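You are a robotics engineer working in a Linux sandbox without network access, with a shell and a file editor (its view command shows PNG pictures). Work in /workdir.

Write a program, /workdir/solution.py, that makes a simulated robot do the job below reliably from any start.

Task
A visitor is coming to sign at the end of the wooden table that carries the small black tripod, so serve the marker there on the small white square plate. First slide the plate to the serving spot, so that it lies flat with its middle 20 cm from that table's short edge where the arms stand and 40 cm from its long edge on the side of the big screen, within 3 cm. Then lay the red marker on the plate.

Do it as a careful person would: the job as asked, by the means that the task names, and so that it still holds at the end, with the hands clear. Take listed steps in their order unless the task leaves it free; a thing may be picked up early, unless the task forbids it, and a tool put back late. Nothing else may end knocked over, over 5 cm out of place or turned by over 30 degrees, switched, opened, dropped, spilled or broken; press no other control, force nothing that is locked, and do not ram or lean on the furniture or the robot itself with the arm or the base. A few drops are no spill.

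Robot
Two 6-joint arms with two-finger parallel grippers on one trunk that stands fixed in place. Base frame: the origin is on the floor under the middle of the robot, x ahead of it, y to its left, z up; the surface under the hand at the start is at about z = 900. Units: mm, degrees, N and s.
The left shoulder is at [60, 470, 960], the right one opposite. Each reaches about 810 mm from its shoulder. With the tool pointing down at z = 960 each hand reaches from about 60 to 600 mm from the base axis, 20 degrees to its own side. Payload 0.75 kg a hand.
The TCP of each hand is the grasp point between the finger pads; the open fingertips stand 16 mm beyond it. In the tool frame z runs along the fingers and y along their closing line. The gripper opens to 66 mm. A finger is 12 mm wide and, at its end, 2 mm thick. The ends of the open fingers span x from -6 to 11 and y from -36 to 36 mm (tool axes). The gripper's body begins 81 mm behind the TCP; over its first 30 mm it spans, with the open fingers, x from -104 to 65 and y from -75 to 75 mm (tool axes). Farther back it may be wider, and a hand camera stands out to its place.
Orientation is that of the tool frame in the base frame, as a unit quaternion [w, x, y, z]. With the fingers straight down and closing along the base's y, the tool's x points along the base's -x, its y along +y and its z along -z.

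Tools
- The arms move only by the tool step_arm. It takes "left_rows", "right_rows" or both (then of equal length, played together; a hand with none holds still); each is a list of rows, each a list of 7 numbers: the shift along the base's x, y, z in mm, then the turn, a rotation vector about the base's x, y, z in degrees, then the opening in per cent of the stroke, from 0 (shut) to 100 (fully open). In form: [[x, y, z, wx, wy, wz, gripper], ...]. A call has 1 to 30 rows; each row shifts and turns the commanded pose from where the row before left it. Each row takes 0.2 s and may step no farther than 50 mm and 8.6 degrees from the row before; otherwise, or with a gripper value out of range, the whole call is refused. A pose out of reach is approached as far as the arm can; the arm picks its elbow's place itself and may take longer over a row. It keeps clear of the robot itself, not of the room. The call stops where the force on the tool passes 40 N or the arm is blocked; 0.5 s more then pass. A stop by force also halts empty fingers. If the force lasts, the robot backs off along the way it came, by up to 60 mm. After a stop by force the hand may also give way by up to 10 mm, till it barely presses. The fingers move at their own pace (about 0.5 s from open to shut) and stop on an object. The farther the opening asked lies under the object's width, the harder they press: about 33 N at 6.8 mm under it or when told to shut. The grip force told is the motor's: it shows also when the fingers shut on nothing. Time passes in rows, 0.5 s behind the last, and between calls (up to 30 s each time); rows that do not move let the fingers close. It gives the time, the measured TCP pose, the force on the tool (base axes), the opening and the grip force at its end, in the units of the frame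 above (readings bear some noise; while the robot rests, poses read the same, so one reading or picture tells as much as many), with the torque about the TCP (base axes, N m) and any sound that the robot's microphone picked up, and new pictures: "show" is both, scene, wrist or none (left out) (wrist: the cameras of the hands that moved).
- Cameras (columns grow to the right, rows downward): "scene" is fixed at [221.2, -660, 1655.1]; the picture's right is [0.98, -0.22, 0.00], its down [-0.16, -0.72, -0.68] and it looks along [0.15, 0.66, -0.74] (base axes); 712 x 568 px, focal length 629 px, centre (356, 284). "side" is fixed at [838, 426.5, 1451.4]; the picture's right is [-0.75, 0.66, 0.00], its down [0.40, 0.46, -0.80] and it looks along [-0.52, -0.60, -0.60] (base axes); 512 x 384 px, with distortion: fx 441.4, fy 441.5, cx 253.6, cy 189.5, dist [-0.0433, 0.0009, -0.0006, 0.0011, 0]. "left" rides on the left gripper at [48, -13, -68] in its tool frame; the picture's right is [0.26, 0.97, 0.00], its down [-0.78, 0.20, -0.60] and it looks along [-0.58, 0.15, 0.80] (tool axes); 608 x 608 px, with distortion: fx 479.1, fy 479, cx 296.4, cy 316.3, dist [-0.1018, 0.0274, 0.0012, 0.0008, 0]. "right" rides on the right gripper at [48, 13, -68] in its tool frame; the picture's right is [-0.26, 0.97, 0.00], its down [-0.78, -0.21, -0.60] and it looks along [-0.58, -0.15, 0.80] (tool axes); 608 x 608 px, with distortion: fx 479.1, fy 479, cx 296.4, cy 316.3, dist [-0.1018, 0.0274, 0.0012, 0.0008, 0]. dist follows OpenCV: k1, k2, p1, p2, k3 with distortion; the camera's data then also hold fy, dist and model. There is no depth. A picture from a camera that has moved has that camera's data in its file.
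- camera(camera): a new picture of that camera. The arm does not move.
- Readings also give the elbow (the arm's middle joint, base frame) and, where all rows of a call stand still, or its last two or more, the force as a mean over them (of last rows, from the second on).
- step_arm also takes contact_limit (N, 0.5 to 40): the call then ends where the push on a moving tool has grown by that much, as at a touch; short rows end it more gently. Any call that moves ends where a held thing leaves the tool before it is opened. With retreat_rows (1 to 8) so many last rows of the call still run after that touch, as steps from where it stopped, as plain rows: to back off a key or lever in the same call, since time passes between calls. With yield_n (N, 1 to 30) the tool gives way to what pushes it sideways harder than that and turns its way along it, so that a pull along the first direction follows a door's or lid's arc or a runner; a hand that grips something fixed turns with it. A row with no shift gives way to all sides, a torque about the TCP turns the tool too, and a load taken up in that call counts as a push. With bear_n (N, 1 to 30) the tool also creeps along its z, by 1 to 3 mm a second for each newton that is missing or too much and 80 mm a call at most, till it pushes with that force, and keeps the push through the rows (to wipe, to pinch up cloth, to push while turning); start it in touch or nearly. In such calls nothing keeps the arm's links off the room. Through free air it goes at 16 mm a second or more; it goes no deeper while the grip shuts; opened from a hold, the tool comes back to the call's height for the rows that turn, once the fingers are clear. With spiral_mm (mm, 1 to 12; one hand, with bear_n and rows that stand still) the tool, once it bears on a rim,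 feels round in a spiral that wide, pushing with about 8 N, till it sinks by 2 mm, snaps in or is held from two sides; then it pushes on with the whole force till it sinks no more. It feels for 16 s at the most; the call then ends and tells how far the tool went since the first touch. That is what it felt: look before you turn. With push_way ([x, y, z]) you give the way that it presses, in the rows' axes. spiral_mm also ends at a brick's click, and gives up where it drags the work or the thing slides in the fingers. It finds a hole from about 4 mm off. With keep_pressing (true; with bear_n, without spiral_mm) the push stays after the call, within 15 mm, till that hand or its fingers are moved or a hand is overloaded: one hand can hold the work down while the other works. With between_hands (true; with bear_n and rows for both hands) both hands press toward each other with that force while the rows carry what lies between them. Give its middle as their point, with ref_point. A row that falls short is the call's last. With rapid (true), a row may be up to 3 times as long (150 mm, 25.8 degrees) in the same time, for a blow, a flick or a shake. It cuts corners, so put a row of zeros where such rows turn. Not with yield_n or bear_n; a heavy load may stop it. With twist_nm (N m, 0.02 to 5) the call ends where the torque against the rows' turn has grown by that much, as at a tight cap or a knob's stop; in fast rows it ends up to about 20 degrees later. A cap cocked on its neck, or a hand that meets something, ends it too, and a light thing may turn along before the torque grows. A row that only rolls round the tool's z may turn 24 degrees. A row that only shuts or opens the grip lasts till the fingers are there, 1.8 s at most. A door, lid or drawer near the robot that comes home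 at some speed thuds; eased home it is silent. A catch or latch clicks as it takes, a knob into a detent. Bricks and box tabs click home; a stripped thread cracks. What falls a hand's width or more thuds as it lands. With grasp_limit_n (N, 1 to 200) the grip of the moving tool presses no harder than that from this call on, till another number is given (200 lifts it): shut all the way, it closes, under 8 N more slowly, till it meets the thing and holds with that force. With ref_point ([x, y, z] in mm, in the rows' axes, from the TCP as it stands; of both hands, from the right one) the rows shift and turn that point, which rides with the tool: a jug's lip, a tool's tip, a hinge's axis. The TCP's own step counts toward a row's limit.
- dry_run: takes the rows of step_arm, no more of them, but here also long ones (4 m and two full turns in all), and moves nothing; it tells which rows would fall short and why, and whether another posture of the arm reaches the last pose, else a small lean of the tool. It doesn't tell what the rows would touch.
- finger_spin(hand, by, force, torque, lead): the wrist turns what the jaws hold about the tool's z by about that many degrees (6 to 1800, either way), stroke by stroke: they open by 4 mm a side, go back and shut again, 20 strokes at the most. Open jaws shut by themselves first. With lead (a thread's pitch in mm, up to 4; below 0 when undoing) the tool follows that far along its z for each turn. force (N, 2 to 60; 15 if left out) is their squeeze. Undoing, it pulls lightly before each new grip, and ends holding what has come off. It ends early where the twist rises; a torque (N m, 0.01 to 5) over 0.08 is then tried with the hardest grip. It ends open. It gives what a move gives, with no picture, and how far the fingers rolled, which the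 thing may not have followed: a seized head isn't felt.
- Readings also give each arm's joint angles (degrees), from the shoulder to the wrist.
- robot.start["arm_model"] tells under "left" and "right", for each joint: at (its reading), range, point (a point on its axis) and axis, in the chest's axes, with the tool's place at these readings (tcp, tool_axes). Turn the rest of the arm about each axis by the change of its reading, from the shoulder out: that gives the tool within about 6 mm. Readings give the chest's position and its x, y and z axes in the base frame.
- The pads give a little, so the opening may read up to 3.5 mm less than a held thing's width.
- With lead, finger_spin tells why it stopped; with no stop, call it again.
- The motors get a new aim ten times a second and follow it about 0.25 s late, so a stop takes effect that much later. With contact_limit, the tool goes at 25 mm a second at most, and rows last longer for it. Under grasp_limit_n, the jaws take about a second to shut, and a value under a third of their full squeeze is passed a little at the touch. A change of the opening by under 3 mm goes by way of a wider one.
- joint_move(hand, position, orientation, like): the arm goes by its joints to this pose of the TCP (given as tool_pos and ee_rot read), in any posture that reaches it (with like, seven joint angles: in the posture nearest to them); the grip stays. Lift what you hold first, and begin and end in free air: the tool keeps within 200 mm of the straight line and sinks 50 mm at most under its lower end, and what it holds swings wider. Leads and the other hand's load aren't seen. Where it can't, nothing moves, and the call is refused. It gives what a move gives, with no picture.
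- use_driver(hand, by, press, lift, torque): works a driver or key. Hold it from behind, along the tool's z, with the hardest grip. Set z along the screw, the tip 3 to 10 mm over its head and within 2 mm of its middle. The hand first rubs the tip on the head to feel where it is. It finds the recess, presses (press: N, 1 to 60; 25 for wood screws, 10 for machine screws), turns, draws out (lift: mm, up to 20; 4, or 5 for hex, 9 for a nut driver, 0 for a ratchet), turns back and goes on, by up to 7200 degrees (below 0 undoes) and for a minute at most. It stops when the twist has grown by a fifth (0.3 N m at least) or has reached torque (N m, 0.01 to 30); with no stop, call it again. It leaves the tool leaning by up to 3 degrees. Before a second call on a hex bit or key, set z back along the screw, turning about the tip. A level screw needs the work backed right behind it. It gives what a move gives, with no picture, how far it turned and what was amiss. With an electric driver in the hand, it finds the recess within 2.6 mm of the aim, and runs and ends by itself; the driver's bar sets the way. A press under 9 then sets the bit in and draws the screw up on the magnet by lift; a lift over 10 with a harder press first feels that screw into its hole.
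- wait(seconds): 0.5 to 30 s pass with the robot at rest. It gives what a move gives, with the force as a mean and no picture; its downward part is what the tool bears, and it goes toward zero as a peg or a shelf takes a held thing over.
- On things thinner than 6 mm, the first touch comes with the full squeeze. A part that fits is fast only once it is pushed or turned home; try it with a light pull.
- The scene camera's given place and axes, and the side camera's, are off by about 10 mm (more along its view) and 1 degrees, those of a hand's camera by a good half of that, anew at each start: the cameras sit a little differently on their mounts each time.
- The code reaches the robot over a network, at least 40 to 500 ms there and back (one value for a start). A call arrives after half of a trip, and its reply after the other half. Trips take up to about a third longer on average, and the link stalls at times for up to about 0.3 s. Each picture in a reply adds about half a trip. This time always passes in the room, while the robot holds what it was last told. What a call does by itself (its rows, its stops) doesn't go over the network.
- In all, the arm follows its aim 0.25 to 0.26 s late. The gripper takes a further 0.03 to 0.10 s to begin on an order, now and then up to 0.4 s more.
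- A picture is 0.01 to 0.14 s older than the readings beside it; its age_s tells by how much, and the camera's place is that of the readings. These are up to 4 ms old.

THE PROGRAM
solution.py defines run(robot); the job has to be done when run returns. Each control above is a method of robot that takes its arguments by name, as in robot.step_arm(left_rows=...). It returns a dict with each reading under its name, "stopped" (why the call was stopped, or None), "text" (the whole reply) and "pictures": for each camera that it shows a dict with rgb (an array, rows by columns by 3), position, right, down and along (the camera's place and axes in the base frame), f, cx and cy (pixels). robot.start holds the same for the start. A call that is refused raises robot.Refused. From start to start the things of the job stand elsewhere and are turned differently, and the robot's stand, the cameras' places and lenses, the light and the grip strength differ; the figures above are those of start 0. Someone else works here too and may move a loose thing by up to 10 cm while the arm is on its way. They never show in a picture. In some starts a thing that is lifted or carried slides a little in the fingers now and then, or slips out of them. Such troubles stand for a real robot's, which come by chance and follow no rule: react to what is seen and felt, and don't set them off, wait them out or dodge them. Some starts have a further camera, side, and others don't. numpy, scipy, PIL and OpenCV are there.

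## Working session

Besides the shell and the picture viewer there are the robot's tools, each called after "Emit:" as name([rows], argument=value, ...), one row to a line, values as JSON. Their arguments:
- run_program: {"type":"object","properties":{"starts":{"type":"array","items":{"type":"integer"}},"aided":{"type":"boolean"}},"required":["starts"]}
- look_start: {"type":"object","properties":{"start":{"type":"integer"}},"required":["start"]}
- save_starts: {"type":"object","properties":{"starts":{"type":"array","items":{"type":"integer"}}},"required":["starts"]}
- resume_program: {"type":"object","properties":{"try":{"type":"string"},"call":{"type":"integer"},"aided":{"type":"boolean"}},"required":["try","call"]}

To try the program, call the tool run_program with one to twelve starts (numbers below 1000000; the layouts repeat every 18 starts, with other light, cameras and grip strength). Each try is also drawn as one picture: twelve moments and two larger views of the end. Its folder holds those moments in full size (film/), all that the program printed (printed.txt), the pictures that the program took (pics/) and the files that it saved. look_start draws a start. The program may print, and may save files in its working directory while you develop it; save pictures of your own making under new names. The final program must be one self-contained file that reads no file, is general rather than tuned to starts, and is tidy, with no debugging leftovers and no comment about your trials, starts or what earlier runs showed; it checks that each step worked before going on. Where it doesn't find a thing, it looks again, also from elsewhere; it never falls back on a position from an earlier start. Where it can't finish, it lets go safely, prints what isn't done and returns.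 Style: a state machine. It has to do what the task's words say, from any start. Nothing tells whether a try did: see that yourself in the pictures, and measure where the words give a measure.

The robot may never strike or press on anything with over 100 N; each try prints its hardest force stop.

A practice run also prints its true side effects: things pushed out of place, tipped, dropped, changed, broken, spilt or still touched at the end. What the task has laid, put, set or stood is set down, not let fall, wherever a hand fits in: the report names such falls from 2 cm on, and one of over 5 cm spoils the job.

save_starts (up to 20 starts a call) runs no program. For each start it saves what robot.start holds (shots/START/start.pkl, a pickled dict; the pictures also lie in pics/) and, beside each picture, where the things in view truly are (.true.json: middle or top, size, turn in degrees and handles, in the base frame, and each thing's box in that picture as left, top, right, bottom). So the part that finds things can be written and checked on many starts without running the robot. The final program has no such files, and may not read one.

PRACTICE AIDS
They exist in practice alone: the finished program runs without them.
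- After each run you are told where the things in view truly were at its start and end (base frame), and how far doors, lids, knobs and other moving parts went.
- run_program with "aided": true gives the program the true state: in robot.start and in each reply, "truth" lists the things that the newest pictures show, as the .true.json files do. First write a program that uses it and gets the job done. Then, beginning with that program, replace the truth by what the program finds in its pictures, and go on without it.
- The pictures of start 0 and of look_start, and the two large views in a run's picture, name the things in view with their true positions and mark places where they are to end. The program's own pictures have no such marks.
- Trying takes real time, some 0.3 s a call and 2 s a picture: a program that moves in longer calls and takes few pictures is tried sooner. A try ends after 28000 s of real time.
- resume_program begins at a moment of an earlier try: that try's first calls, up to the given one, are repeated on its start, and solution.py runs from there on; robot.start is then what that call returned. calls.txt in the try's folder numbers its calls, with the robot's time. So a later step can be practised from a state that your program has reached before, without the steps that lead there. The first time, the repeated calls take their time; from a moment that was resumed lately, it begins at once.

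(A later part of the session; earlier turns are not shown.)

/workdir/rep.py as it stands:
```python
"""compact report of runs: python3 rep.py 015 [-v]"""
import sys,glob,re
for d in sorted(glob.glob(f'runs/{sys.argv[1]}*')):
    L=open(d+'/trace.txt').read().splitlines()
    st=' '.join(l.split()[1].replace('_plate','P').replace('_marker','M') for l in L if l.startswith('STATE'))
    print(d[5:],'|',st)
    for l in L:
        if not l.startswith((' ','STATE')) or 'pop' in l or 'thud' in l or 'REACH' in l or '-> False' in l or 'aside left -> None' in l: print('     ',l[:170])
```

View /workdir/pics/t.png

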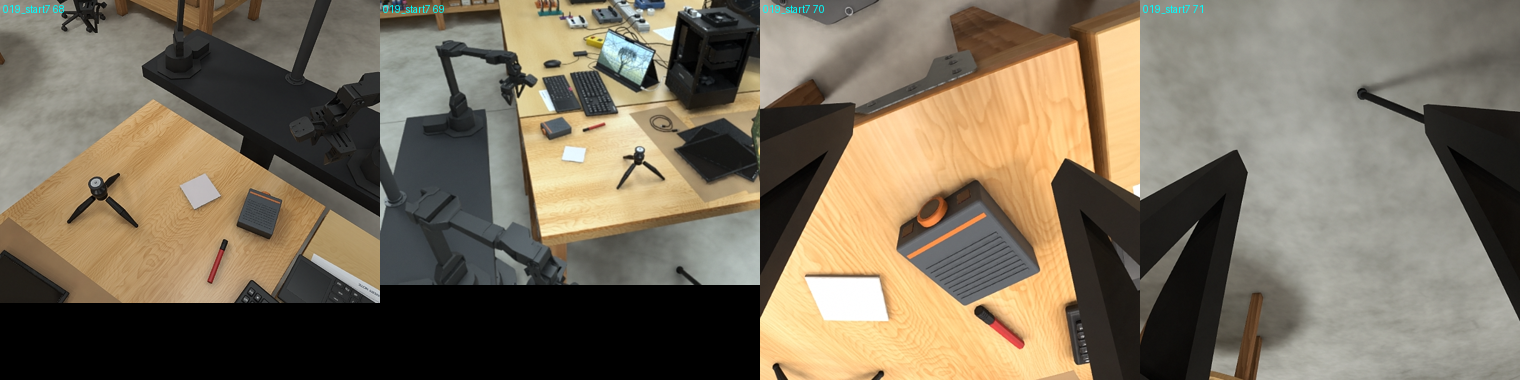

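Emit:
run_program(starts=[7,111,113,114,116,117,120,121], aided=true)

```text
start 7: the program ran to its end; ended at 190 s after 120 calls; force stops 0; side effects: none; picture: runs/020_start7/film.png
truly, at the start (base frame, mm): coaster with transfer middle [607.0, -216.0, 903.0], turned -21.0 degrees; maple table top top [500.0, -110.0, 900.0], turned -90.0 degrees; red marker middle [706.0, 230.0, 907.0], turned -74.0 degrees; depth camera middle [504.0, 237.0, 919.0], turned -74.0 degrees; marker cap middle [648.0, 213.0, 907.0], turned -74.0 degrees
truly, at the end (base frame, mm): coaster with transfer middle [552.0, 53.0, 903.0], turned -20.0 degrees; maple table top top [500.0, -110.0, 900.0], turned -90.0 degrees; red marker middle [568.0, 52.0, 913.0], turned -140.0 degrees; depth camera middle [504.0, 237.0, 919.0], turned -74.0 degrees; marker cap middle [529.0, 99.0, 913.0], turned -140.0 degrees; delivery slip middle [522.0, 522.0, 900.0], its own corners [[480.0, 622.0, 900.0], [505.0, 414.0, 901.0], [565.0, 421.0, 901.0], [539.0, 630.0, 900.0]], 100% lying open; keypad ent key middle [704.0, 336.0, 921.0], slid to -0.0 (shut 0.0, open 4.0); keypad point key middle [705.0, 355.0, 921.0], slid to -0.0 (shut 0.0, open 4.0); keypad zero key middle [705.0, 383.0, 921.0], slid to -0.0 (shut 0.0, open 4.0); wireless keyboard middle [593.0, 570.0, 907.0], turned -87.0 degrees; table tripod second leg middle [717.0, -161.0, 940.0], turned to -0.0 degrees (shut 0.0, open 48.0); right key middle [706.0, 418.0, 921.0], slid to -0.0 (shut 0.0, open 4.0); keypad tab key middle [728.0, 335.0, 921.0], slid to -0.0 (shut 0.0, open 4.0); keypad three key middle [728.0, 354.0, 921.0], slid to -0.0 (shut 0.0, open 4.0); down key middle [707.0, 437.0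, 921.0], slid to -0.0 (shut 0.0, open 4.0)
truly, parts that move: table tripod second leg turns from 0 (shut) to 48 (open) degrees: -0 at the start, -0 to -0 on the way, -0 at the end; keypad ent key slides from 0 (shut) to 4 (open) mm: -0 at the start, -0 to -0 on the way, -0 at the end; keypad point key slides from 0 (shut) to 4 (open) mm: -0 at the start, -0 to -0 on the way, -0 at the end; keypad zero key slides from 0 (shut) to 4 (open) mm: -0 at the start, -0 to -0 on the way, -0 at the end; right key slides from 0 (shut) to 4 (open) mm: -0 at the start, -0 to -0 on the way, -0 at the end; keypad tab key slides from 0 (shut) to 4 (open) mm: -0 at the start, -0 to -0 on the way, -0 at the end; keypad three key slides from 0 (shut) to 4 (open) mm: -0 at the start, -0 to -0 on the way, -0 at the end; down key slides from 0 (shut) to 4 (open) mm: -0 at the start, -0 to -0 on the way, -0 at the end
Done: the plate lies 2 mm from the spot, the marker 13 mm from its middle.

start 111: the program ran to its end; ended at 249 s after 182 calls; force stops 0; side effects: none; picture: runs/020_start111/film.png
truly, at the start (base frame, mm): coaster with transfer middle [394.0, -179.0, 903.0], turned 136.0 degrees; maple table top top [450.0, -160.0, 900.0], turned -90.0 degrees; red marker middle [656.0, 180.0, 907.0], turned -74.0 degrees; depth camera middle [454.0, 187.0, 919.0], turned -74.0 degrees; marker cap middle [598.0, 163.0, 907.0], turned -74.0 degrees; delivery slip middle [472.0, 472.0, 900.0], its own corners [[429.0, 573.0, 900.0], [455.0, 364.0, 901.0], [515.0, 371.0, 901.0], [489.0, 580.0, 900.0]], 100% lying open; keypad ent key middle [654.0, 286.0, 921.0], slid to -0.0 (shut 0.0, open 4.0); keypad point key middle [655.0, 305.0, 921.0],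 slid to -0.0 (shut 0.0, open 4.0); keypad zero key middle [655.0, 334.0, 921.0], slid to -0.0 (shut 0.0, open 4.0); table tripod second leg middle [667.0, -211.0, 940.0], turned to -0.0 degrees (shut 0.0, open 48.0); keypad tab key middle [678.0, 285.0, 921.0], slid to -0.0 (shut 0.0, open 4.0); keypad three key middle [678.0, 304.0, 921.0], slid to -0.0 (shut 0.0, open 4.0); keypad two key middle [679.0, 323.0, 921.0], slid to -0.0 (shut 0.0, open 4.0); right key middle [656.0, 368.0, 921.0], slid to -0.0 (shut 0.0, open 4.0); keypad sum key middle [701.0, 285.0, 921.0], slid to -0.0 (shut 0.0, open 4.0)
truly, at the end (base frame, mm): coaster with transfer middle [488.0, -16.0, 903.0], turned 131.0 degrees; maple table top top [450.0, -160.0, 900.0], turned -90.0 degrees; red marker middle [497.0, -30.0, 913.0], turned -120.0 degrees; depth camera middle [454.0, 187.0, 919.0], turned -74.0 degrees; delivery slip middle [472.0, 472.0, 900.0], its own corners [[429.0, 573.0, 900.0], [455.0, 364.0, 901.0], [515.0, 371.0, 901.0], [489.0, 580.0, 900.0]], 100% lying open; marker cap middle [444.0, 1.0, 913.0], turned -120.0 degrees; keypad ent key middle [654.0, 286.0, 921.0], slid to -0.0 (shut 0.0, open 4.0); keypad point key middle [655.0, 305.0, 921.0], slid to -0.0 (shut 0.0, open 4.0); wireless keyboard middle [543.0, 520.0, 907.0], turned -87.0 degrees; keypad zero key middle [655.0, 334.0, 921.0], slid to -0.0 (shut 0.0, open 4.0); table tripod second leg middle [667.0, -211.0, 940.0], turned to -0.0 degrees (shut 0.0, open 48.0); right key middle [656.0, 368.0, 921.0], slid to -0.0 (shut 0.0, open 4.0); down key middle [657.0, 387.0, 921.0], slid to -0.0 (shut 0.0, open 4.0); keypad tab key middle [678.0, 285.0, 921.0], slid to -0.0 (shut 0.0, open 4.0); keypad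 three key middle [678.0, 304.0, 921.0], slid to -0.0 (shut 0.0, open 4.0); left key middle [657.0, 406.0, 921.0], slid to -0.0 (shut 0.0, open 4.0)
truly, parts that move: keypad ent key slides from 0 (shut) to 4 (open) mm: -0 at the start, -0 to -0 on the way, -0 at the end; keypad point key slides from 0 (shut) to 4 (open) mm: -0 at the start, -0 to -0 on the way, -0 at the end; keypad zero key slides from 0 (shut) to 4 (open) mm: -0 at the start, -0 to -0 on the way, -0 at the end; table tripod second leg turns from 0 (shut) to 48 (open) degrees: -0 at the start, -0 to -0 on the way, -0 at the end; keypad tab key slides from 0 (shut) to 4 (open) mm: -0 at the start, -0 to -0 on the way, -0 at the end; keypad three key slides from 0 (shut) to 4 (open) mm: -0 at the start, -0 to -0 on the way, -0 at the end; keypad two key slides from 0 (shut) to 4 (open) mm: -0 at the start, -0 to -0 on the way, -0 at the end; right key slides from 0 (shut) to 4 (open) mm: -0 at the start, -0 to -0 on the way, -0 at the end
Done: the plate lies 18 mm from the spot, the marker 9 mm from its middle.

start 113: the program ran to its end; ended at 195 s after 103 calls; force stops 0; side effects: none; picture: runs/020_start113/film.png
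truly, at the start (base frame, mm): coaster with transfer middle [508.0, -206.0, 903.0], turned -28.0 degrees; maple table top top [400.0, -210.0, 900.0], turned -90.0 degrees; red marker middle [606.0, 130.0, 907.0], turned -74.0 degrees; depth camera middle [404.0, 137.0, 919.0], turned -74.0 degrees; marker cap middle [548.0, 113.0, 907.0], turned -74.0 degrees; keypad ent key middle [604.0, 236.0, 921.0], slid to -0.0 (shut 0.0, open 4.0); keypad point key middle [605.0, 255.0, 921.0], slid to -0.0 (shut 0.0, open 4.0); keypad tab key middle [628.0, 235.0, 921.0], slid to -0.0 (shut 0.0, open 4.0); delivery slip middle [422.0, 422.0, 900.0], its own corners [[379.0, 523.0, 900.0], [405.0, 314.0, 901.0], [465.0, 321.0, 901.0], [439.0, 530.0, 900.0]], 100% lying open; keypad zero key middle [605.0, 284.0, 921.0], slid to -0.0 (shut 0.0, open 4.0); keypad three key middle [628.0, 254.0, 921.0], slid to -0.0 (shut 0.0, open 4.0); keypad two key middle [629.0, 273.0, 921.0], slid to -0.0 (shut 0.0, open 4.0); keypad sum key middle [651.0, 235.0, 921.0], slid to -0.0 (shut 0.0, open 4.0); right key middle [606.0, 318.0, 921.0], slid to -0.0 (shut 0.0, open 4.0); keypad one key middle [629.0, 292.0, 921.0], slid to -0.0 (shut 0.0, open 4.0); keypad six key middle [652.0, 254.0, 921.0], slid to -0.0 (shut 0.0, open 4.0)
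truly, at the end (base frame, mm): coaster with transfer middle [450.0, -45.0, 903.0], turned -27.0 degrees; maple table top top [400.0, -210.0, 900.0], turned -90.0 degrees; red marker middle [454.0, -53.0, 913.0], turned -152.0 degrees; depth camera middle [404.0, 137.0, 919.0], turned -74.0 degrees; delivery slip middle [422.0, 422.0, 900.0], its own corners [[379.0, 523.0, 900.0], [405.0, 314.0, 901.0], [465.0, 321.0, 901.0], [439.0, 530.0, 900.0]], 100% lying open; wireless keyboard middle [493.0, 470.0, 907.0], turned -87.0 degrees; keypad zero key middle [605.0, 284.0, 921.0], slid to -0.0 (shut 0.0, open 4.0); keypad point key middle [605.0, 255.0, 921.0], slid to -0.0 (shut 0.0, open 4.0); right key middle [606.0, 318.0, 921.0], slid to -0.0 (shut 0.0, open 4.0); keypad ent key middle [604.0, 236.0, 921.0], slid to -0.0 (shut 0.0, open 4.0); down key middle [607.0, 337.0, 921.0], slid to -0.0 (shut 0.0, open 4.0); table tripod second leg middle [617.0, -261.0, 940.0], turned to -0.0 degrees (shut 0.0, open 48.0); right ctrl key middle [608.0, 387.0, 921.0], slid to -0.0 (shut 0.0, open 4.0); keypad two key middle [629.0, 273.0, 921.0], slid to -0.0 (shut 0.0, open 4.0); keypad one key middle [629.0, 292.0, 921.0], slid to -0.0 (shut 0.0, open 4.0); keypad three key middle [628.0, 254.0, 921.0], slid to -0.0 (shut 0.0, open 4.0)
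truly, parts that move: keypad ent key slides from 0 (shut) to 4 (open) mm: -0 at the start, -0 to -0 on the way, -0 at the end; keypad point key slides from 0 (shut) to 4 (open) mm: -0 at the start, -0 to -0 on the way, -0 at the end; keypad tab key slides from 0 (shut) to 4 (open) mm: -0 at the start, -0 to -0 on the way, -0 at the end; keypad zero key slides from 0 (shut) to 4 (open) mm: -0 at the start, -0 to -0 on the way, -0 at the end; keypad three key slides from 0 (shut) to 4 (open) mm: -0 at the start, -0 to -0 on the way, -0 at the end; keypad two key slides from 0 (shut) to 4 (open) mm: -0 at the start, -0 to -0 on the way, -0 at the end; keypad sum key slides from 0 (shut) to 4 (open) mm: -0 at the start, -0 to -0 on the way, -0 at the end; right key slides from 0 (shut) to 4 (open) mm: -0 at the start, -0 to -0 on the way, -0 at the end
Done: the plate lies 3 mm from the spot, the marker 1 mm from its middle.

start 114: the program ran to its end; ended at 151 s after 88 calls; force stops 0; side effects: none; picture: runs/020_start114/film.png
truly, at the start (base frame, mm): coaster with transfer middle [553.0, -200.0, 903.0], turned -9.0 degrees; maple table top top [450.0, -160.0, 900.0], turned -90.0 degrees; red marker middle [656.0, 180.0, 907.0], turned -74.0 degrees; depth camera middle [454.0, 187.0, 919.0], turned -74.0 degrees; marker cap middle [598.0, 163.0, 907.0], turned -74.0 degrees
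truly, at the end (base frame, mm): coaster with transfer middle [500.0, -2.0, 903.0], turned -6.0 degrees; maple table top top [450.0, -160.0, 900.0], turned -90.0 degrees; red marker middle [507.0, -18.0, 913.0], turned -137.0 degrees; depth camera middle [454.0, 187.0, 919.0], turned -74.0 degrees; delivery slip middle [472.0, 472.0, 900.0], its own corners [[429.0, 573.0, 900.0], [455.0, 364.0, 901.0], [515.0, 371.0, 901.0], [489.0, 580.0, 900.0]], 100% lying open; marker cap middle [466.0, 26.0, 913.0], turned -137.0 degrees; wireless keyboard middle [543.0, 520.0, 907.0], turned -87.0 degrees; keypad ent key middle [654.0, 286.0, 921.0], slid to -0.0 (shut 0.0, open 4.0); keypad point key middle [655.0, 305.0, 921.0], slid to -0.0 (shut 0.0, open 4.0); keypad zero key middle [655.0, 334.0, 921.0], slid to -0.0 (shut 0.0, open 4.0); right key middle [656.0, 368.0, 921.0], slid to -0.0 (shut 0.0, open 4.0); down key middle [657.0, 387.0, 921.0], slid to -0.0 (shut 0.0, open 4.0); left key middle [657.0, 406.0, 921.0], slid to -0.0 (shut 0.0, open 4.0); keypad tab key middle [678.0, 285.0, 921.0], slid to -0.0 (shut 0.0, open 4.0); keypad three key middle [678.0, 304.0, 921.0], slid to -0.0 (shut 0.0, open 4.0); table tripod second leg middle [667.0, -211.0, 940.0], turned to -0.0 degrees (shut 0.0, open 48.0)
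truly, parts that move: table tripod second leg turns from 0 (shut) to 48 (open) degrees: -0 at the start, -0 to -0 on the way, -0 at the end; table tripod first leg turns from 0 (shut) to 48 (open) degrees: -0 at the start, -0 to -0 on the way, -0 at the end; keypad ent key slides from 0 (shut) to 4 (open) mm: -0 at the start, -0 to -0 on the way, -0 at the end; keypad point key slides from 0 (shut) to 4 (open) mm: -0 at the start, -0 to -0 on the way, -0 at the end; keypad zero key slides from 0 (shut) to 4 (open) mm: -0 at the start, -0 to -0 on the way, -0 at the end; right key slides from 0 (shut) to 4 (open) mm: -0 at the start, -0 to -0 on the way, -0 at the end; down key slides from 0 (shut) to 4 (open) mm: -0 at the start, -0 to -0 on the way, -0 at the end; keypad tab key slides from 0 (shut) to 4 (open) mm: -0 at the start, -0 to -0 on the way, -0 at the end
Done: the plate lies 1 mm from the spot, the marker 8 mm from its middle.

start 116: the program ran to its end; ended at 136 s after 87 calls; force stops 0; side effects: none; picture: runs/020_start116/film.png
truly, at the start (base frame, mm): coaster with transfer middle [566.0, -241.0, 903.0], turned 108.0 degrees; maple table top top [450.0, -160.0, 900.0], turned -90.0 degrees; red marker middle [656.0, 180.0, 907.0], turned -74.0 degrees; depth camera middle [454.0, 187.0, 919.0], turned -74.0 degrees; marker cap middle [598.0, 163.0, 907.0], turned -74.0 degrees; delivery slip middle [472.0, 472.0, 900.0], its own corners [[429.0, 573.0, 900.0], [455.0, 364.0, 901.0], [515.0, 371.0, 901.0], [489.0, 580.0, 900.0]], 100% lying open
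truly, at the end (base frame, mm): coaster with transfer middle [495.0, -1.0, 903.0], turned 109.0 degrees; maple table top top [450.0, -160.0, 900.0], turned -90.0 degrees; red marker middle [509.0, -16.0, 913.0], turned -129.0 degrees; delivery slip middle [472.0, 472.0, 900.0], its own corners [[429.0, 573.0, 900.0], [455.0, 364.0, 901.0], [515.0, 371.0, 901.0], [489.0, 580.0, 900.0]], 100% lying open; wireless keyboard middle [543.0, 520.0, 907.0], turned -87.0 degrees; computer mouse middle [555.0, 850.0, 918.0], turned -90.0 degrees; marker cap middle [462.0, 22.0, 913.0], turned -129.0 degrees; table tripod second leg middle [667.0, -211.0, 940.0], turned to -0.0 degrees (shut 0.0, open 48.0); table tripod middle [727.0, -175.0, 1007.0], turned -90.0 degrees
truly, parts that move: table tripod second leg turns from 0 (shut) to 48 (open) degrees: -0 at the start, -0 to -0 on the way, -0 at the end; table tripod first leg turns from 0 (shut) to 48 (open) degrees: -0 at the start, -0 to -0 on the way, -0 at the end; left key slides from 0 (shut) to 4 (open) mm: -0 at the start, -0 to -0 on the way, -0 at the end; down key slides from 0 (shut) to 4 (open) mm: -0 at the start, -0 to -0 on the way, -0 at the end; right key slides from 0 (shut) to 4 (open) mm: -0 at the start, -0 to -0 on the way, -0 at the end; space key slides from 0 (shut) to 4 (open) mm: -0 at the start, -0 to -0 on the way, -0 at the end; keypad zero key slides from 0 (shut) to 4 (open) mm: -0 at the start, -0 to -0 on the way, -0 at the end; m key slides from 0 (shut) to 4 (open) mm: -0 at the start, -0 to -0 on the way, -0 at the end
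Done: the plate lies 6 mm from the spot, the marker 8 mm from its middle.

start 117: the program ran to its end; ended at 137 s after 80 calls; force stops 0; side effects: none; picture: runs/020_start117/film.png
truly, at the start (base frame, mm): coaster with transfer middle [476.0, -147.0, 903.0], turned -49.0 degrees; maple table top top [450.0, -160.0, 900.0], turned -90.0 degrees; red marker middle [656.0, 180.0, 907.0], turned -74.0 degrees; depth camera middle [454.0, 187.0, 919.0], turned -74.0 degrees; marker cap middle [598.0, 163.0, 907.0], turned -74.0 degrees; keypad ent key middle [654.0, 286.0, 921.0], slid to -0.0 (shut 0.0, open 4.0)
truly, at the end (base frame, mm): coaster with transfer middle [499.0, -5.0, 903.0], turned -48.0 degrees; maple table top top [450.0, -160.0, 900.0], turned -90.0 degrees; red marker middle [507.0, -10.0, 913.0], turned -120.0 degrees; depth camera middle [454.0, 187.0, 919.0], turned -74.0 degrees; delivery slip middle [472.0, 472.0, 900.0], its own corners [[429.0, 573.0, 900.0], [455.0, 364.0, 901.0], [515.0, 371.0, 901.0], [489.0, 580.0, 900.0]], 100% lying open; marker cap middle [455.0, 21.0, 913.0], turned -120.0 degrees; keypad ent key middle [654.0, 286.0, 921.0], slid to -0.0 (shut 0.0, open 4.0); keypad point key middle [655.0, 305.0, 921.0], slid to -0.0 (shut 0.0, open 4.0); wireless keyboard middle [543.0, 520.0, 907.0], turned -87.0 degrees; keypad zero key middle [655.0, 334.0, 921.0], slid to -0.0 (shut 0.0, open 4.0); right key middle [656.0, 368.0, 921.0], slid to -0.0 (shut 0.0, open 4.0); down key middle [657.0, 387.0, 921.0], slid to -0.0 (shut 0.0, open 4.0); keypad tab key middle [678.0, 285.0, 921.0], slid to -0.0 (shut 0.0, open 4.0); table tripod second leg middle [667.0, -211.0, 940.0], turned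 to -0.0 degrees (shut 0.0, open 48.0); keypad three key middle [678.0, 304.0, 921.0], slid to -0.0 (shut 0.0, open 4.0); left key middle [657.0, 406.0, 921.0], slid to -0.0 (shut 0.0, open 4.0)
truly, parts that move: keypad ent key slides from 0 (shut) to 4 (open) mm: -0 at the start, -0 to -0 on the way, -0 at the end; table tripod second leg turns from 0 (shut) to 48 (open) degrees: -0 at the start, -0 to -0 on the way, -0 at the end; table tripod first leg turns from 0 (shut) to 48 (open) degrees: -0 at the start, -0 to -0 on the way, -0 at the end; keypad point key slides from 0 (shut) to 4 (open) mm: -0 at the start, -0 to -0 on the way, -0 at the end; keypad zero key slides from 0 (shut) to 4 (open) mm: -0 at the start, -0 to -0 on the way, -0 at the end; right key slides from 0 (shut) to 4 (open) mm: -0 at the start, -0 to -0 on the way, -0 at the end; down key slides from 0 (shut) to 4 (open) mm: -0 at the start, -0 to -0 on the way, -0 at the end; keypad tab key slides from 0 (shut) to 4 (open) mm: -0 at the start, -0 to -0 on the way, -0 at the end
Done: the plate lies 8 mm from the spot, the marker 1 mm from its middle.

start 120: the program ran to its end; ended at 188 s after 107 calls; force stops 0; side effects: none; picture: runs/020_start120/film.png
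truly, at the start (base frame, mm): coaster with transfer middle [514.0, -124.0, 903.0], turned 128.0 degrees; maple table top top [400.0, -210.0, 900.0], turned -90.0 degrees; red marker middle [606.0, 130.0, 907.0], turned -74.0 degrees; depth camera middle [404.0, 137.0, 919.0], turned -74.0 degrees; marker cap middle [548.0, 113.0, 907.0], turned -74.0 degrees; keypad ent key middle [604.0, 236.0, 921.0], slid to -0.0 (shut 0.0, open 4.0); delivery slip middle [422.0, 422.0, 900.0], its own corners [[379.0, 523.0, 900.0], [405.0, 314.0, 901.0], [465.0, 321.0, 901.0], [439.0, 530.0, 900.0]], 100% lying open; keypad point key middle [605.0, 255.0, 921.0], slid to -0.0 (shut 0.0, open 4.0); keypad zero key middle [605.0, 284.0, 921.0], slid to -0.0 (shut 0.0, open 4.0); keypad tab key middle [628.0, 235.0, 921.0], slid to -0.0 (shut 0.0, open 4.0); keypad three key middle [628.0, 254.0, 921.0], slid to -0.0 (shut 0.0, open 4.0); right key middle [606.0, 318.0, 921.0], slid to -0.0 (shut 0.0, open 4.0); keypad two key middle [629.0, 273.0, 921.0], slid to -0.0 (shut 0.0, open 4.0); keypad one key middle [629.0, 292.0, 921.0], slid to -0.0 (shut 0.0, open 4.0); down key middle [607.0, 337.0, 921.0], slid to -0.0 (shut 0.0, open 4.0); keypad sum key middle [651.0, 235.0, 921.0], slid to -0.0 (shut 0.0, open 4.0)
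truly, at the end (base frame, mm): coaster with transfer middle [447.0, -47.0, 903.0], turned 129.0 degrees; maple table top top [400.0, -210.0, 900.0], turned -90.0 degrees; red marker middle [447.0, -67.0, 913.0], turned -164.0 degrees; depth camera middle [404.0, 137.0, 919.0], turned -74.0 degrees; delivery slip middle [422.0, 422.0, 900.0], its own corners [[379.0, 523.0, 900.0], [405.0, 314.0, 901.0], [465.0, 321.0, 901.0], [439.0, 530.0, 900.0]], 100% lying open; wireless keyboard middle [493.0, 470.0, 907.0], turned -87.0 degrees; keypad zero key middle [605.0, 284.0, 921.0], slid to -0.0 (shut 0.0, open 4.0); keypad point key middle [605.0, 255.0, 921.0], slid to -0.0 (shut 0.0, open 4.0); right key middle [606.0, 318.0, 921.0], slid to -0.0 (shut 0.0, open 4.0); keypad ent key middle [604.0, 236.0, 921.0], slid to -0.0 (shut 0.0, open 4.0); down key middle [607.0, 337.0, 921.0], slid to -0.0 (shut 0.0, open 4.0); left key middle [607.0, 356.0, 921.0], slid to -0.0 (shut 0.0, open 4.0); table tripod second leg middle [617.0, -261.0, 940.0], turned to -0.0 degrees (shut 0.0, open 48.0); right ctrl key middle [608.0, 387.0, 921.0], slid to -0.0 (shut 0.0, open 4.0); keypad two key middle [629.0, 273.0, 921.0], slid to -0.0 (shut 0.0, open 4.0); keypad one key middle [629.0, 292.0, 921.0], slid to -0.0 (shut 0.0, open 4.0)
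truly, parts that move: keypad ent key slides from 0 (shut) to 4 (open) mm: -0 at the start, -0 to -0 on the way, -0 at the end; keypad point key slides from 0 (shut) to 4 (open) mm: -0 at the start, -0 to -0 on the way, -0 at the end; keypad zero key slides from 0 (shut) to 4 (open) mm: -0 at the start, -0 to -0 on the way, -0 at the end; keypad tab key slides from 0 (shut) to 4 (open) mm: -0 at the start, -0 to -0 on the way, -0 at the end; keypad three key slides from 0 (shut) to 4 (open) mm: -0 at the start, -0 to -0 on the way, -0 at the end; right key slides from 0 (shut) to 4 (open) mm: -0 at the start, -0 to -0 on the way, -0 at the end; keypad two key slides from 0 (shut) to 4 (open) mm: -0 at the start, -0 to -0 on the way, -0 at the end; keypad one key slides from 0 (shut) to 4 (open) mm: -0 at the start, -0 to -0 on the way, -0 at the end
Done: the plate lies 3 mm from the spot, the marker 10 mm from its middle.

start 121: the program ran to its end; ended at 172 s after 87 calls; force stops 0; side effects: none; picture: runs/020_start121/film.png
truly, at the start (base frame, mm): coaster with transfer middle [492.0, -172.0, 903.0], turned 149.0 degrees; maple table top top [450.0, -160.0, 900.0], turned -90.0 degrees; red marker middle [656.0, 180.0, 907.0], turned -74.0 degrees; depth camera middle [454.0, 187.0, 919.0], turned -74.0 degrees; marker cap middle [598.0, 163.0, 907.0], turned -74.0 degrees; table tripod second leg middle [667.0, -211.0, 940.0], turned to -0.0 degrees (shut 0.0, open 48.0)
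truly, at the end (base frame, mm): coaster with transfer middle [496.0, -11.0, 903.0], turned 148.0 degrees; maple table top top [450.0, -160.0, 900.0], turned -90.0 degrees; red marker middle [498.0, -26.0, 913.0], turned -150.0 degrees; depth camera middle [454.0, 187.0, 919.0], turned -74.0 degrees; delivery slip middle [472.0, 472.0, 900.0], its own corners [[429.0, 573.0, 900.0], [455.0, 364.0, 901.0], [515.0, 371.0, 901.0], [489.0, 580.0, 900.0]], 100% lying open; marker cap middle [468.0, 27.0, 913.0], turned -150.0 degrees; keypad ent key middle [654.0, 286.0, 921.0], slid to -0.0 (shut 0.0, open 4.0); keypad point key middle [655.0, 305.0, 921.0], slid to -0.0 (shut 0.0, open 4.0); wireless keyboard middle [543.0, 520.0, 907.0], turned -87.0 degrees; keypad zero key middle [655.0, 334.0, 921.0], slid to -0.0 (shut 0.0, open 4.0); right key middle [656.0, 368.0, 921.0], slid to -0.0 (shut 0.0, open 4.0); down key middle [657.0, 387.0, 921.0], slid to -0.0 (shut 0.0, open 4.0); keypad tab key middle [678.0, 285.0, 921.0], slid to -0.0 (shut 0.0, open 4.0); keypad three key middle [678.0, 304.0, 921.0], slid to -0.0 (shut 0.0, open 4.0); left key middle [657.0, 406.0, 921.0], slid to -0.0 (shut 0.0, open 4.0); keypad two key middle [679.0, 323.0, 921.0], slid to -0.0 (shut 0.0, open 4.0)
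truly, parts that move: table tripod second leg turns from 0 (shut) to 48 (open) degrees: -0 at the start, -0 to -0 on the way, -0 at the end; keypad ent key slides from 0 (shut) to 4 (open) mm: -0 at the start, -0 to -0 on the way, -0 at the end; keypad point key slides from 0 (shut) to 4 (open) mm: -0 at the start, -0 to -0 on the way, -0 at the end; keypad zero key slides from 0 (shut) to 4 (open) mm: -0 at the start, -0 to -0 on the way, -0 at the end; right key slides from 0 (shut) to 4 (open) mm: -0 at the start, -0 to -0 on the way, -0 at the end; down key slides from 0 (shut) to 4 (open) mm: -0 at the start, -0 to -0 on the way, -0 at the end; keypad tab key slides from 0 (shut) to 4 (open) mm: -0 at the start, -0 to -0 on the way, -0 at the end; keypad three key slides from 0 (shut) to 4 (open) mm: -0 at the start, -0 to -0 on the way, -0 at the end
Done: the plate lies 9 mm from the spot, the marker 6 mm from its middle.
```

```bash
cd /workdir && python3 rep.py 020; awk '/STATE reach_plate/{c++} c>=1&&c<=2' runs/020_start111/trace.txt | grep -v "find_marker\|'side'}\|'left'}" | cut -c1-170 | head -64
```

```text
020_start111 | survey look reachP slideP look reachP slideP look reachP slideP look reachP slideP look reachM graspM carryM layM look finish
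           over_plate right -> False
      Done: the plate lies 18 mm from the spot, the marker 9 mm from its middle.
020_start113 | survey look reachP slideP look reachM graspM carryM put_back look reachM graspM carryM layM look finish
      The left arm was stopped: stopped in row 1 (left hand): the held thing left the tool; the commanded pose is now the measured one
      The left arm was stopped: stopped in row 3 (left hand): the held thing left the tool; the commanded pose is now the measured one
      Done: the plate lies 3 mm from the spot, the marker 1 mm from its middle.
020_start114 | survey look reachP look reachP slideP look reachM graspM carryM layM look finish
           over_plate right -> False
      Done: the plate lies 1 mm from the spot, the marker 8 mm from its middle.
020_start116 | survey look reachP slideP look reachM graspM carryM layM look finish
      Done: the plate lies 6 mm from the spot, the marker 8 mm from its middle.
020_start117 | survey look reachP slideP look reachM graspM carryM layM look finish
      Done: the plate lies 8 mm from the spot, the marker 1 mm from its middle.
020_start120 | survey look reachP slideP look reachP slideP look reachM graspM carryM layM look finish
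      Done: the plate lies 3 mm from the spot, the marker 10 mm from its middle.
020_start121 | survey look reachP slideP look reachM graspM carryM layM look finish
      Done: the plate lies 9 mm from the spot, the marker 6 mm from its middle.
020_start7 | survey look reachP slideP look reachP slideP look reachM graspM carryM layM look finish
      Done: the plate lies 2 mm from the spot, the marker 13 mm from its middle.
STATE reach_plate
     plan_slide  -> Slide(hold=Hold(hand='right', heading=46.74911471453204, lean=33, opening=24.0), route=[([ 396., -182.]), ([447.6, -92.6]), ([499.2,  -3.1])])
  11 t=18.4 r n=12 d=[ 10.  44. -58.] g=100  -> toe=[ 339.8 -240.7 1000.1] F=[12.  8.  4.] w=65.9  
  12 camera {'camera': 'right'} P=[394.0, -179.0, 903.0]/136 M=[656.0, 180.0, 907.0]/-74
     find_plate right [ 390. -179.] 45
  13 t=22.0 r n=13 d=[ 51.  61. -67.] g=36  -> toe=[ 385.7 -183.2  935.9] F=[-10.  -9.  -1.] w=24.0  
  14 camera {'camera': 'right'} P=[394.0, -179.0, 903.0]/136 M=[656.0, 180.0, 907.0]/-74
     over_plate right -> True
  15 t=24.5 r n=8 d=[ -1.   1. -26.] g=36  -> toe=[ 389.7 -179.4  916.3] F=[4. 1. 8.] w=24.0  
  16 t=26.7 r n=8 d=[0. 0. 0.] g=36 B -> toe=[ 389.4 -179.5  911.5] F=[3. 2. 9.] w=24.0  
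  17 t=29.0 r n=8 d=[0. 0. 0.] g=36 B -> toe=[ 389.4 -179.1  906.5] F=[3. 1. 8.] w=24.0  
  18 t=31.2 r n=8 d=[0. 0. 0.] g=36 B -> toe=[ 389.5 -179.   906.2] F=[3. 2. 8.] w=23.8  
  19 camera {'camera': 'right'} P=[394.0, -179.0, 903.0]/136 M=[656.0, 180.0, 907.0]/-74
     over_plate right -> True
STATE slide_plate
  20 t=36.0 r n=20 d=[52. 89.  0.] g=36 B -> toe=[443.3 -91.3 905.7] F=[-11. -14.   8.] w=23.7  
  21 camera {'camera': 'right'} P=[444.0, -93.0, 903.0]/135 M=[656.0, 180.0, 907.0]/-74
     over_plate right -> True
  22 camera {'camera': 'scene'} P=[444.0, -93.0, 903.0]/135 M=[656.0, 180.0, 907.0]/-74
     find_plate scene [445.6 -97.6] 45
     find_plate side [445.6 -94.6] 45
  24 t=41.6 r n=20 d=[54. 91.  0.] g=36 B -> toe=[498.6   0.9 905.5] F=[-16. -19.   7.] w=23.7  
  25 camera {'camera': 'right'} P=[486.0, -22.0, 903.0]/133 M=[656.0, 180.0, 907.0]/-74
     over_plate right -> True
  26 camera {'camera': 'scene'} P=[486.0, -22.0, 903.0]/133 M=[656.0, 180.0, 907.0]/-74
     find_plate scene [488.2 -26.1] 45
     find_plate side [488.2 -23.1] 45
  28 t=44.3 r n=6 d=[11. 20.  0.] g=36 B -> toe=[509.8  20.3 905.3] F=[-17. -21.   6.] w=23.7  
  29 camera {'camera': 'right'} P=[487.0, -20.0, 903.0]/133 M=[656.0, 180.0, 907.0]/-74
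     over_plate right -> False
  30 t=46.4 r n=6 d=[ 1.  1. 29.] g=36  -> toe=[509.7  20.8 905.7] F=[-0.  0. -0.] w=23.7  
  31 t=47.6 r n=3 d=[ 0.  0. 12.] g=36  -> toe=[509.1  21.1 905.8] F=[12. 13. -0.] w=23.8  
  32 t=48.8 r n=3 d=[ 0.  0. 12.] g=36  -> toe=[508.1  21.7 907.9] F=[ 7.  5. -7.] w=23.9  
  33 t=50.1 r n=3 d=[ 0.  0. 12.] g=36  -> toe=[507.7  22.4 919. ] F=[11. 12. -3.] w=23.9  
  34 t=52.5 r n=9 d=[-10. -13.  15.] g=36  -> toe=[496.2  11.9 937.7] F=[10. 12. -2.] w=23.9  
STATE look
  35 t=54.8 r n=8 d=[-25. -29.  61.] g=36  -> toe=[ 476.4  -13.8 1005.1] F=[17. 18.  3.] w=23.9  
  36 t=58.5 r n=15 d=[-148. -266.   46.] g=100  -> toe=[ 320.5 -285.2 1073.5] F=[12. 10.  6.] w=66.1  
  37 camera {'camera': 'scene'} P=[487.0, -20.0, 903.0]/133 M=[656.0, 180.0, 907.0]/-74
  40 camera {'camera': 'right'} P=[487.0, -20.0, 903.0]/133 M=[656.0, 180.0, 907.0]/-74
     find_plate scene [486. -23.] 45
     find_plate side [486. -20.] 45
     find_plate left -> None
     find_plate right -> None
STATE reach_plate
     plan_slide  -> Slide(hold=Hold(hand='right', heading=46.74911471453204, lean=27, opening=24.0), route=[([486. , -21.5]), ([489.7, -15.3]), ([493.5,  -9.2])])
  41 t=65.6 r n=13 d=[114. 216. -79.] g=100  -> toe=[435.1 -73.8 991.4] F=[-13. -15.  -5.] w=66.1  
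  42 camera {'camera': 'right'} P=[487.0, -20.0, 903.0]/133 M=[656.0, 180.0, 907.0]/-74
     find_plate right [480.  -24.5] 45
  43 t=68.7 r n=11 d=[ 41.  45. -56.] g=36  -> toe=[476.7 -29.6 933.8] F=[-15. -17.  -2.] w=23.9  
  44 camera {'camera': 'right'} P=[487.0, -20.0, 903.0]/133 M=[656.0, 180.0, 907.0]/-74
     over_plate right -> True
  45 t=71.0 r n=7 d=[  0.   2. -24.] g=36  -> toe=[479.1 -25.3 914.9] F=[-0. -1.  4.] w=23.9  
  46 t=73.2 r n=8 d=[0. 0. 0.] g=36 B -> toe=[479.7 -23.8 906.2] F=[6. 5. 8.] w=23.9  
  47 t=75.5 r n=8 d=[0. 0. 0.] g=36 B -> toe=[479.8 -23.7 905.9] F=[4. 3. 8.] w=23.8  
  48 camera {'camera': 'right'} P=[487.0, -20.0, 903.0]/133 M=[656.0, 180.0, 907.0]/-74
     over_plate right -> True
STATE slide_plate
  49 t=77.1 r n=4 d=[4. 6. 0.] g=36 B -> toe=[483.1 -19.2 906. ] F=[-16. -19.   1.] w=23.8  
  50 camera {'camera': 'right'} P=[487.0, -20.0, 903.0]/133 M=[656.0, 180.0, 907.0]/-74
     over_plate right -> True
  51 camera {'camera': 'scene'} P=[487.0, -20.0, 903.0]/133 M=[656.0, 180.0, 907.0]/-74
     find_plate scene [487.7 -23.3] 45
     find_plate side [487.7 -20.3] 45
```

```bash
cd /workdir && awk '/STATE slide_plate/{c++} c>=2' runs/020_start111/trace.txt | grep -E "plan_slide| B |'right'}" | cut -c1-120 | uniq | head -40; echo; awk '/STATE grasp_marker/{c++} c==1' runs/020_start113/trace.txt | grep -v "find_plate" | cut -c1-150 | head -32
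```

```text
  49 t=77.1 r n=4 d=[4. 6. 0.] g=36 B -> toe=[483.1 -19.2 906. ] F=[-16. -19.   1.] w=23.8  
  50 camera {'camera': 'right'} P=[487.0, -20.0, 903.0]/133 M=[656.0, 180.0, 907.0]/-74
  53 t=79.6 r n=5 d=[ 6. 11.  0.] g=36 B -> toe=[492.2  -7.3 905.9] F=[-16. -20.   8.] w=23.6  
  54 camera {'camera': 'right'} P=[487.0, -19.0, 903.0]/133 M=[656.0, 180.0, 907.0]/-74
  57 t=82.1 r n=5 d=[ 5. 11.  0.] g=36 B -> toe=[497.7   2.7 905.7] F=[-17. -21.   8.] w=23.6  
  58 camera {'camera': 'right'} P=[487.0, -18.0, 903.0]/133 M=[656.0, 180.0, 907.0]/-74
  61 t=84.9 r n=5 d=[ 5. 11.  0.] g=36 B -> toe=[503.7  14.1 905.8] F=[-18. -22.   7.] w=23.5  
  62 camera {'camera': 'right'} P=[488.0, -17.0, 903.0]/133 M=[656.0, 180.0, 907.0]/-74
  75 camera {'camera': 'right'} P=[488.0, -17.0, 903.0]/132 M=[656.0, 180.0, 907.0]/-74
     plan_slide  -> Slide(hold=Hold(hand='right', heading=46.74911471453204, lean=27, opening=24.0), route=[([489. , -18
  77 camera {'camera': 'right'} P=[488.0, -17.0, 903.0]/132 M=[656.0, 180.0, 907.0]/-74
  79 camera {'camera': 'right'} P=[488.0, -17.0, 903.0]/132 M=[656.0, 180.0, 907.0]/-74
  81 t=115.7 r n=8 d=[0. 0. 0.] g=36 B -> toe=[478.6 -20.6 906. ] F=[6. 6. 9.] w=24.0  
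  82 t=118.0 r n=8 d=[0. 0. 0.] g=36 B -> toe=[479.6 -19.4 905.9] F=[10. 10. 12.] w=24.0  
  83 camera {'camera': 'right'} P=[488.0, -17.0, 903.0]/132 M=[656.0, 180.0, 907.0]/-74
  84 t=119.4 r n=3 d=[2. 5. 0.] g=36 B -> toe=[480.4 -17.8 906.2] F=[-16. -19.   2.] w=24.0  
  85 camera {'camera': 'right'} P=[488.0, -16.0, 903.0]/132 M=[656.0, 180.0, 907.0]/-74
  88 t=121.7 r n=4 d=[4. 7. 0.] g=36 B -> toe=[486.3 -10.  905.9] F=[-16. -19.   7.] w=23.9  
  89 camera {'camera': 'right'} P=[488.0, -16.0, 903.0]/132 M=[656.0, 180.0, 907.0]/-74
  92 t=124.0 r n=4 d=[5. 8. 0.] g=36 B -> toe=[492.3  -1.5 905.7] F=[-17. -20.   8.] w=23.9  
  93 camera {'camera': 'right'} P=[488.0, -16.0, 903.0]/132 M=[656.0, 180.0, 907.0]/-74
  96 t=126.3 r n=4 d=[5. 8. 0.] g=36 B -> toe=[497.7   6.5 905.7] F=[-17. -20.   7.] w=23.9  
  97 camera {'camera': 'right'} P=[489.0, -15.0, 903.0]/132 M=[656.0, 180.0, 907.0]/-74
  110 camera {'camera': 'right'} P=[489.0, -14.0, 903.0]/132 M=[656.0, 180.0, 907.0]/-74
     plan_slide  -> Slide(hold=Hold(hand='right', heading=46.74911471453204, lean=27, opening=24.0), route=[([489. , -15
  112 camera {'camera': 'right'} P=[489.0, -14.0, 903.0]/132 M=[656.0, 180.0, 907.0]/-74
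  114 camera {'camera': 'right'} P=[489.0, -14.0, 903.0]/132 M=[656.0, 180.0, 907.0]/-74
  116 t=155.7 r n=8 d=[0. 0. 0.] g=36 B -> toe=[485.9 -14.2 906.1] F=[ 8.  8. 10.] w=23.7  
  117 t=157.9 r n=8 d=[0. 0. 0.] g=36 B -> toe=[486.7 -13.4 905.8] F=[ 7.  8. 11.] w=23.7  
  118 camera {'camera': 'right'} P=[489.0, -14.0, 903.0]/132 M=[656.0, 180.0, 907.0]/-74
  119 t=159.5 r n=4 d=[4. 6. 0.] g=36 B -> toe=[489.3  -9.4 906. ] F=[-16. -20.   2.] w=23.7  
  120 camera {'camera': 'right'} P=[489.0, -14.0, 903.0]/132 M=[656.0, 180.0, 907.0]/-74
  123 t=161.7 r n=3 d=[2. 5. 0.] g=36 B -> toe=[493.   -4.5 905.8] F=[-16. -19.   6.] w=23.6  
  124 camera {'camera': 'right'} P=[489.0, -13.0, 903.0]/132 M=[656.0, 180.0, 907.0]/-74
  127 t=163.9 r n=3 d=[2. 5. 0.] g=36 B -> toe=[496.7   1.1 905.6] F=[-17. -21.   8.] w=23.6  
  128 camera {'camera': 'right'} P=[490.0, -13.0, 903.0]/132 M=[656.0, 180.0, 907.0]/-74
  141 camera {'camera': 'right'} P=[490.0, -13.0, 903.0]/132 M=[656.0, 180.0, 907.0]/-74
  149 t=196.4 l n=8 d=[0. 0. 0.] g=100 B -> toe=[655.9 183.1 903. ] F=[ 3. -2.  5.] w=65.7  
  150 t=198.6 l n=8 d=[0. 0. 0.] g=100 B -> toe=[655.8 183.5 897.5] F=[ 4. -4.  8.] w=65.8  
  151 t=200.9 l n=8 d=[0. 0. 0.] g=100 B -> toe=[655.8 183.6 897.5] F=[ 3. -2.  8.] w=65.8  

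STATE grasp_marker
  51 t=96.4 l n=4 d=[0. 0. 0.] g=0  -> toe=[610.7 135.1 900.3] F=[ 2. -1.  1.] w=13.3  
The left arm was stopped: stopped in row 1 (left hand): the held thing left the tool; the commanded pose is now the measured one
STATE carry_marker
     plan_carry  -> [(([609.1, 125.4, 930. ]), -8.872997951867603), (([586.6,  86.5, 930. ]), (-18.983681330444643)), (([564.1,  47.5, 930. ]), (-29.0
  52 t=98.9 l n=6 d=[ 1. -1. 28.] g=0  -> toe=[611.5 134.6 905.7] F=[ -0.   0. -10.] w=13.0  
  53 t=101.3 l n=3 d=[ 1. -0. 11.] g=0  -> toe=[613.2 133.3 919.3] F=[ 6. -4.  1.] w=0.0  
The left arm was stopped: stopped in row 3 (left hand): the held thing left the tool; the commanded pose is now the measured one
  54 t=103.4 l n=6 d=[-5.  5. 14.] g=0  -> toe=[605.5 137.9 922.6] F=[-8.  6. -7.] w=0.0  
STATE put_back
  55 t=105.0 l n=2 d=[0. 0. 0.] g=48  -> toe=[605.6 138.  923.1] F=[ 0. -1. -5.] w=32.1  
STATE look
  56 t=107.7 l n=9 d=[-22.  16.  76.] g=48  -> toe=[587.6 152.9 990.5] F=[-1.  0. -9.] w=32.1  
  57 t=109.6 l n=5 d=[-5. -1.  3.] g=48  -> toe=[584.5 151.7 999.2] F=[12. -8. -1.] w=32.1  
  58 t=113.6 l n=15 d=[-255.  130.   51.] g=100  -> toe=[ 322.7  285.1 1074.1] F=[13. -8.  5.] w=66.0  
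  59 camera {'camera': 'scene'} P=[448.0, -45.0, 903.0]/-27 M=[607.0, 135.0, 907.0]/-98
  60 camera {'camera': 'side'} P=[448.0, -45.0, 903.0]/-27 M=[607.0, 135.0, 907.0]/-98
  61 camera {'camera': 'left'} P=[448.0, -45.0, 903.0]/-27 M=[607.0, 135.0, 907.0]/-98
  62 camera {'camera': 'right'} P=[448.0, -45.0, 903.0]/-27 M=[607.0, 135.0, 907.0]/-98
     find_marker scene [592.5 132.2] -7
     find_marker side [592.9 132.6] -7
     find_marker left [594.3 125.7] -10
     find_marker right [583.6 116.4] -4
STATE reach_marker
     plan_pick  -> Pick(hold=Hold(hand='left', heading=-7.194718830196678, lean=36, opening=42.0), toe=([610.1, 130.2, 900. ]), ahead=10, lay_heading=
  63 t=121.9 l n=13 d=[ 201. -143.  -80.] g=64  -> toe=[526.4 141.8 992.9] F=[-12.  12.  -2.] w=42.1  
  64 camera {'camera': 'left'} P=[448.0, -45.0, 903.0]/-27 M=[607.0, 135.0, 907.0]/-98
     find_marker left [588.2 135.3] -8
  65 t=125.7 l n=11 d=[ 69.  -4. -49.] g=64  -> toe=[592.2 134.9 942.5] F=[-19.  14.  -3.] w=42.1  
  66 camera {'camera': 'left'} P=[448.0, -45.0, 903.0]/-27 M=[607.0, 135.0, 907.0]/-98
     find_marker left [587.  136.9] -8
  67 t=128.3 l n=6 d=[  7.   1. -11.] g=64  -> toe=[600.3 136.1 933.7] F=[-5.  2.  3.] w=42.1  
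```

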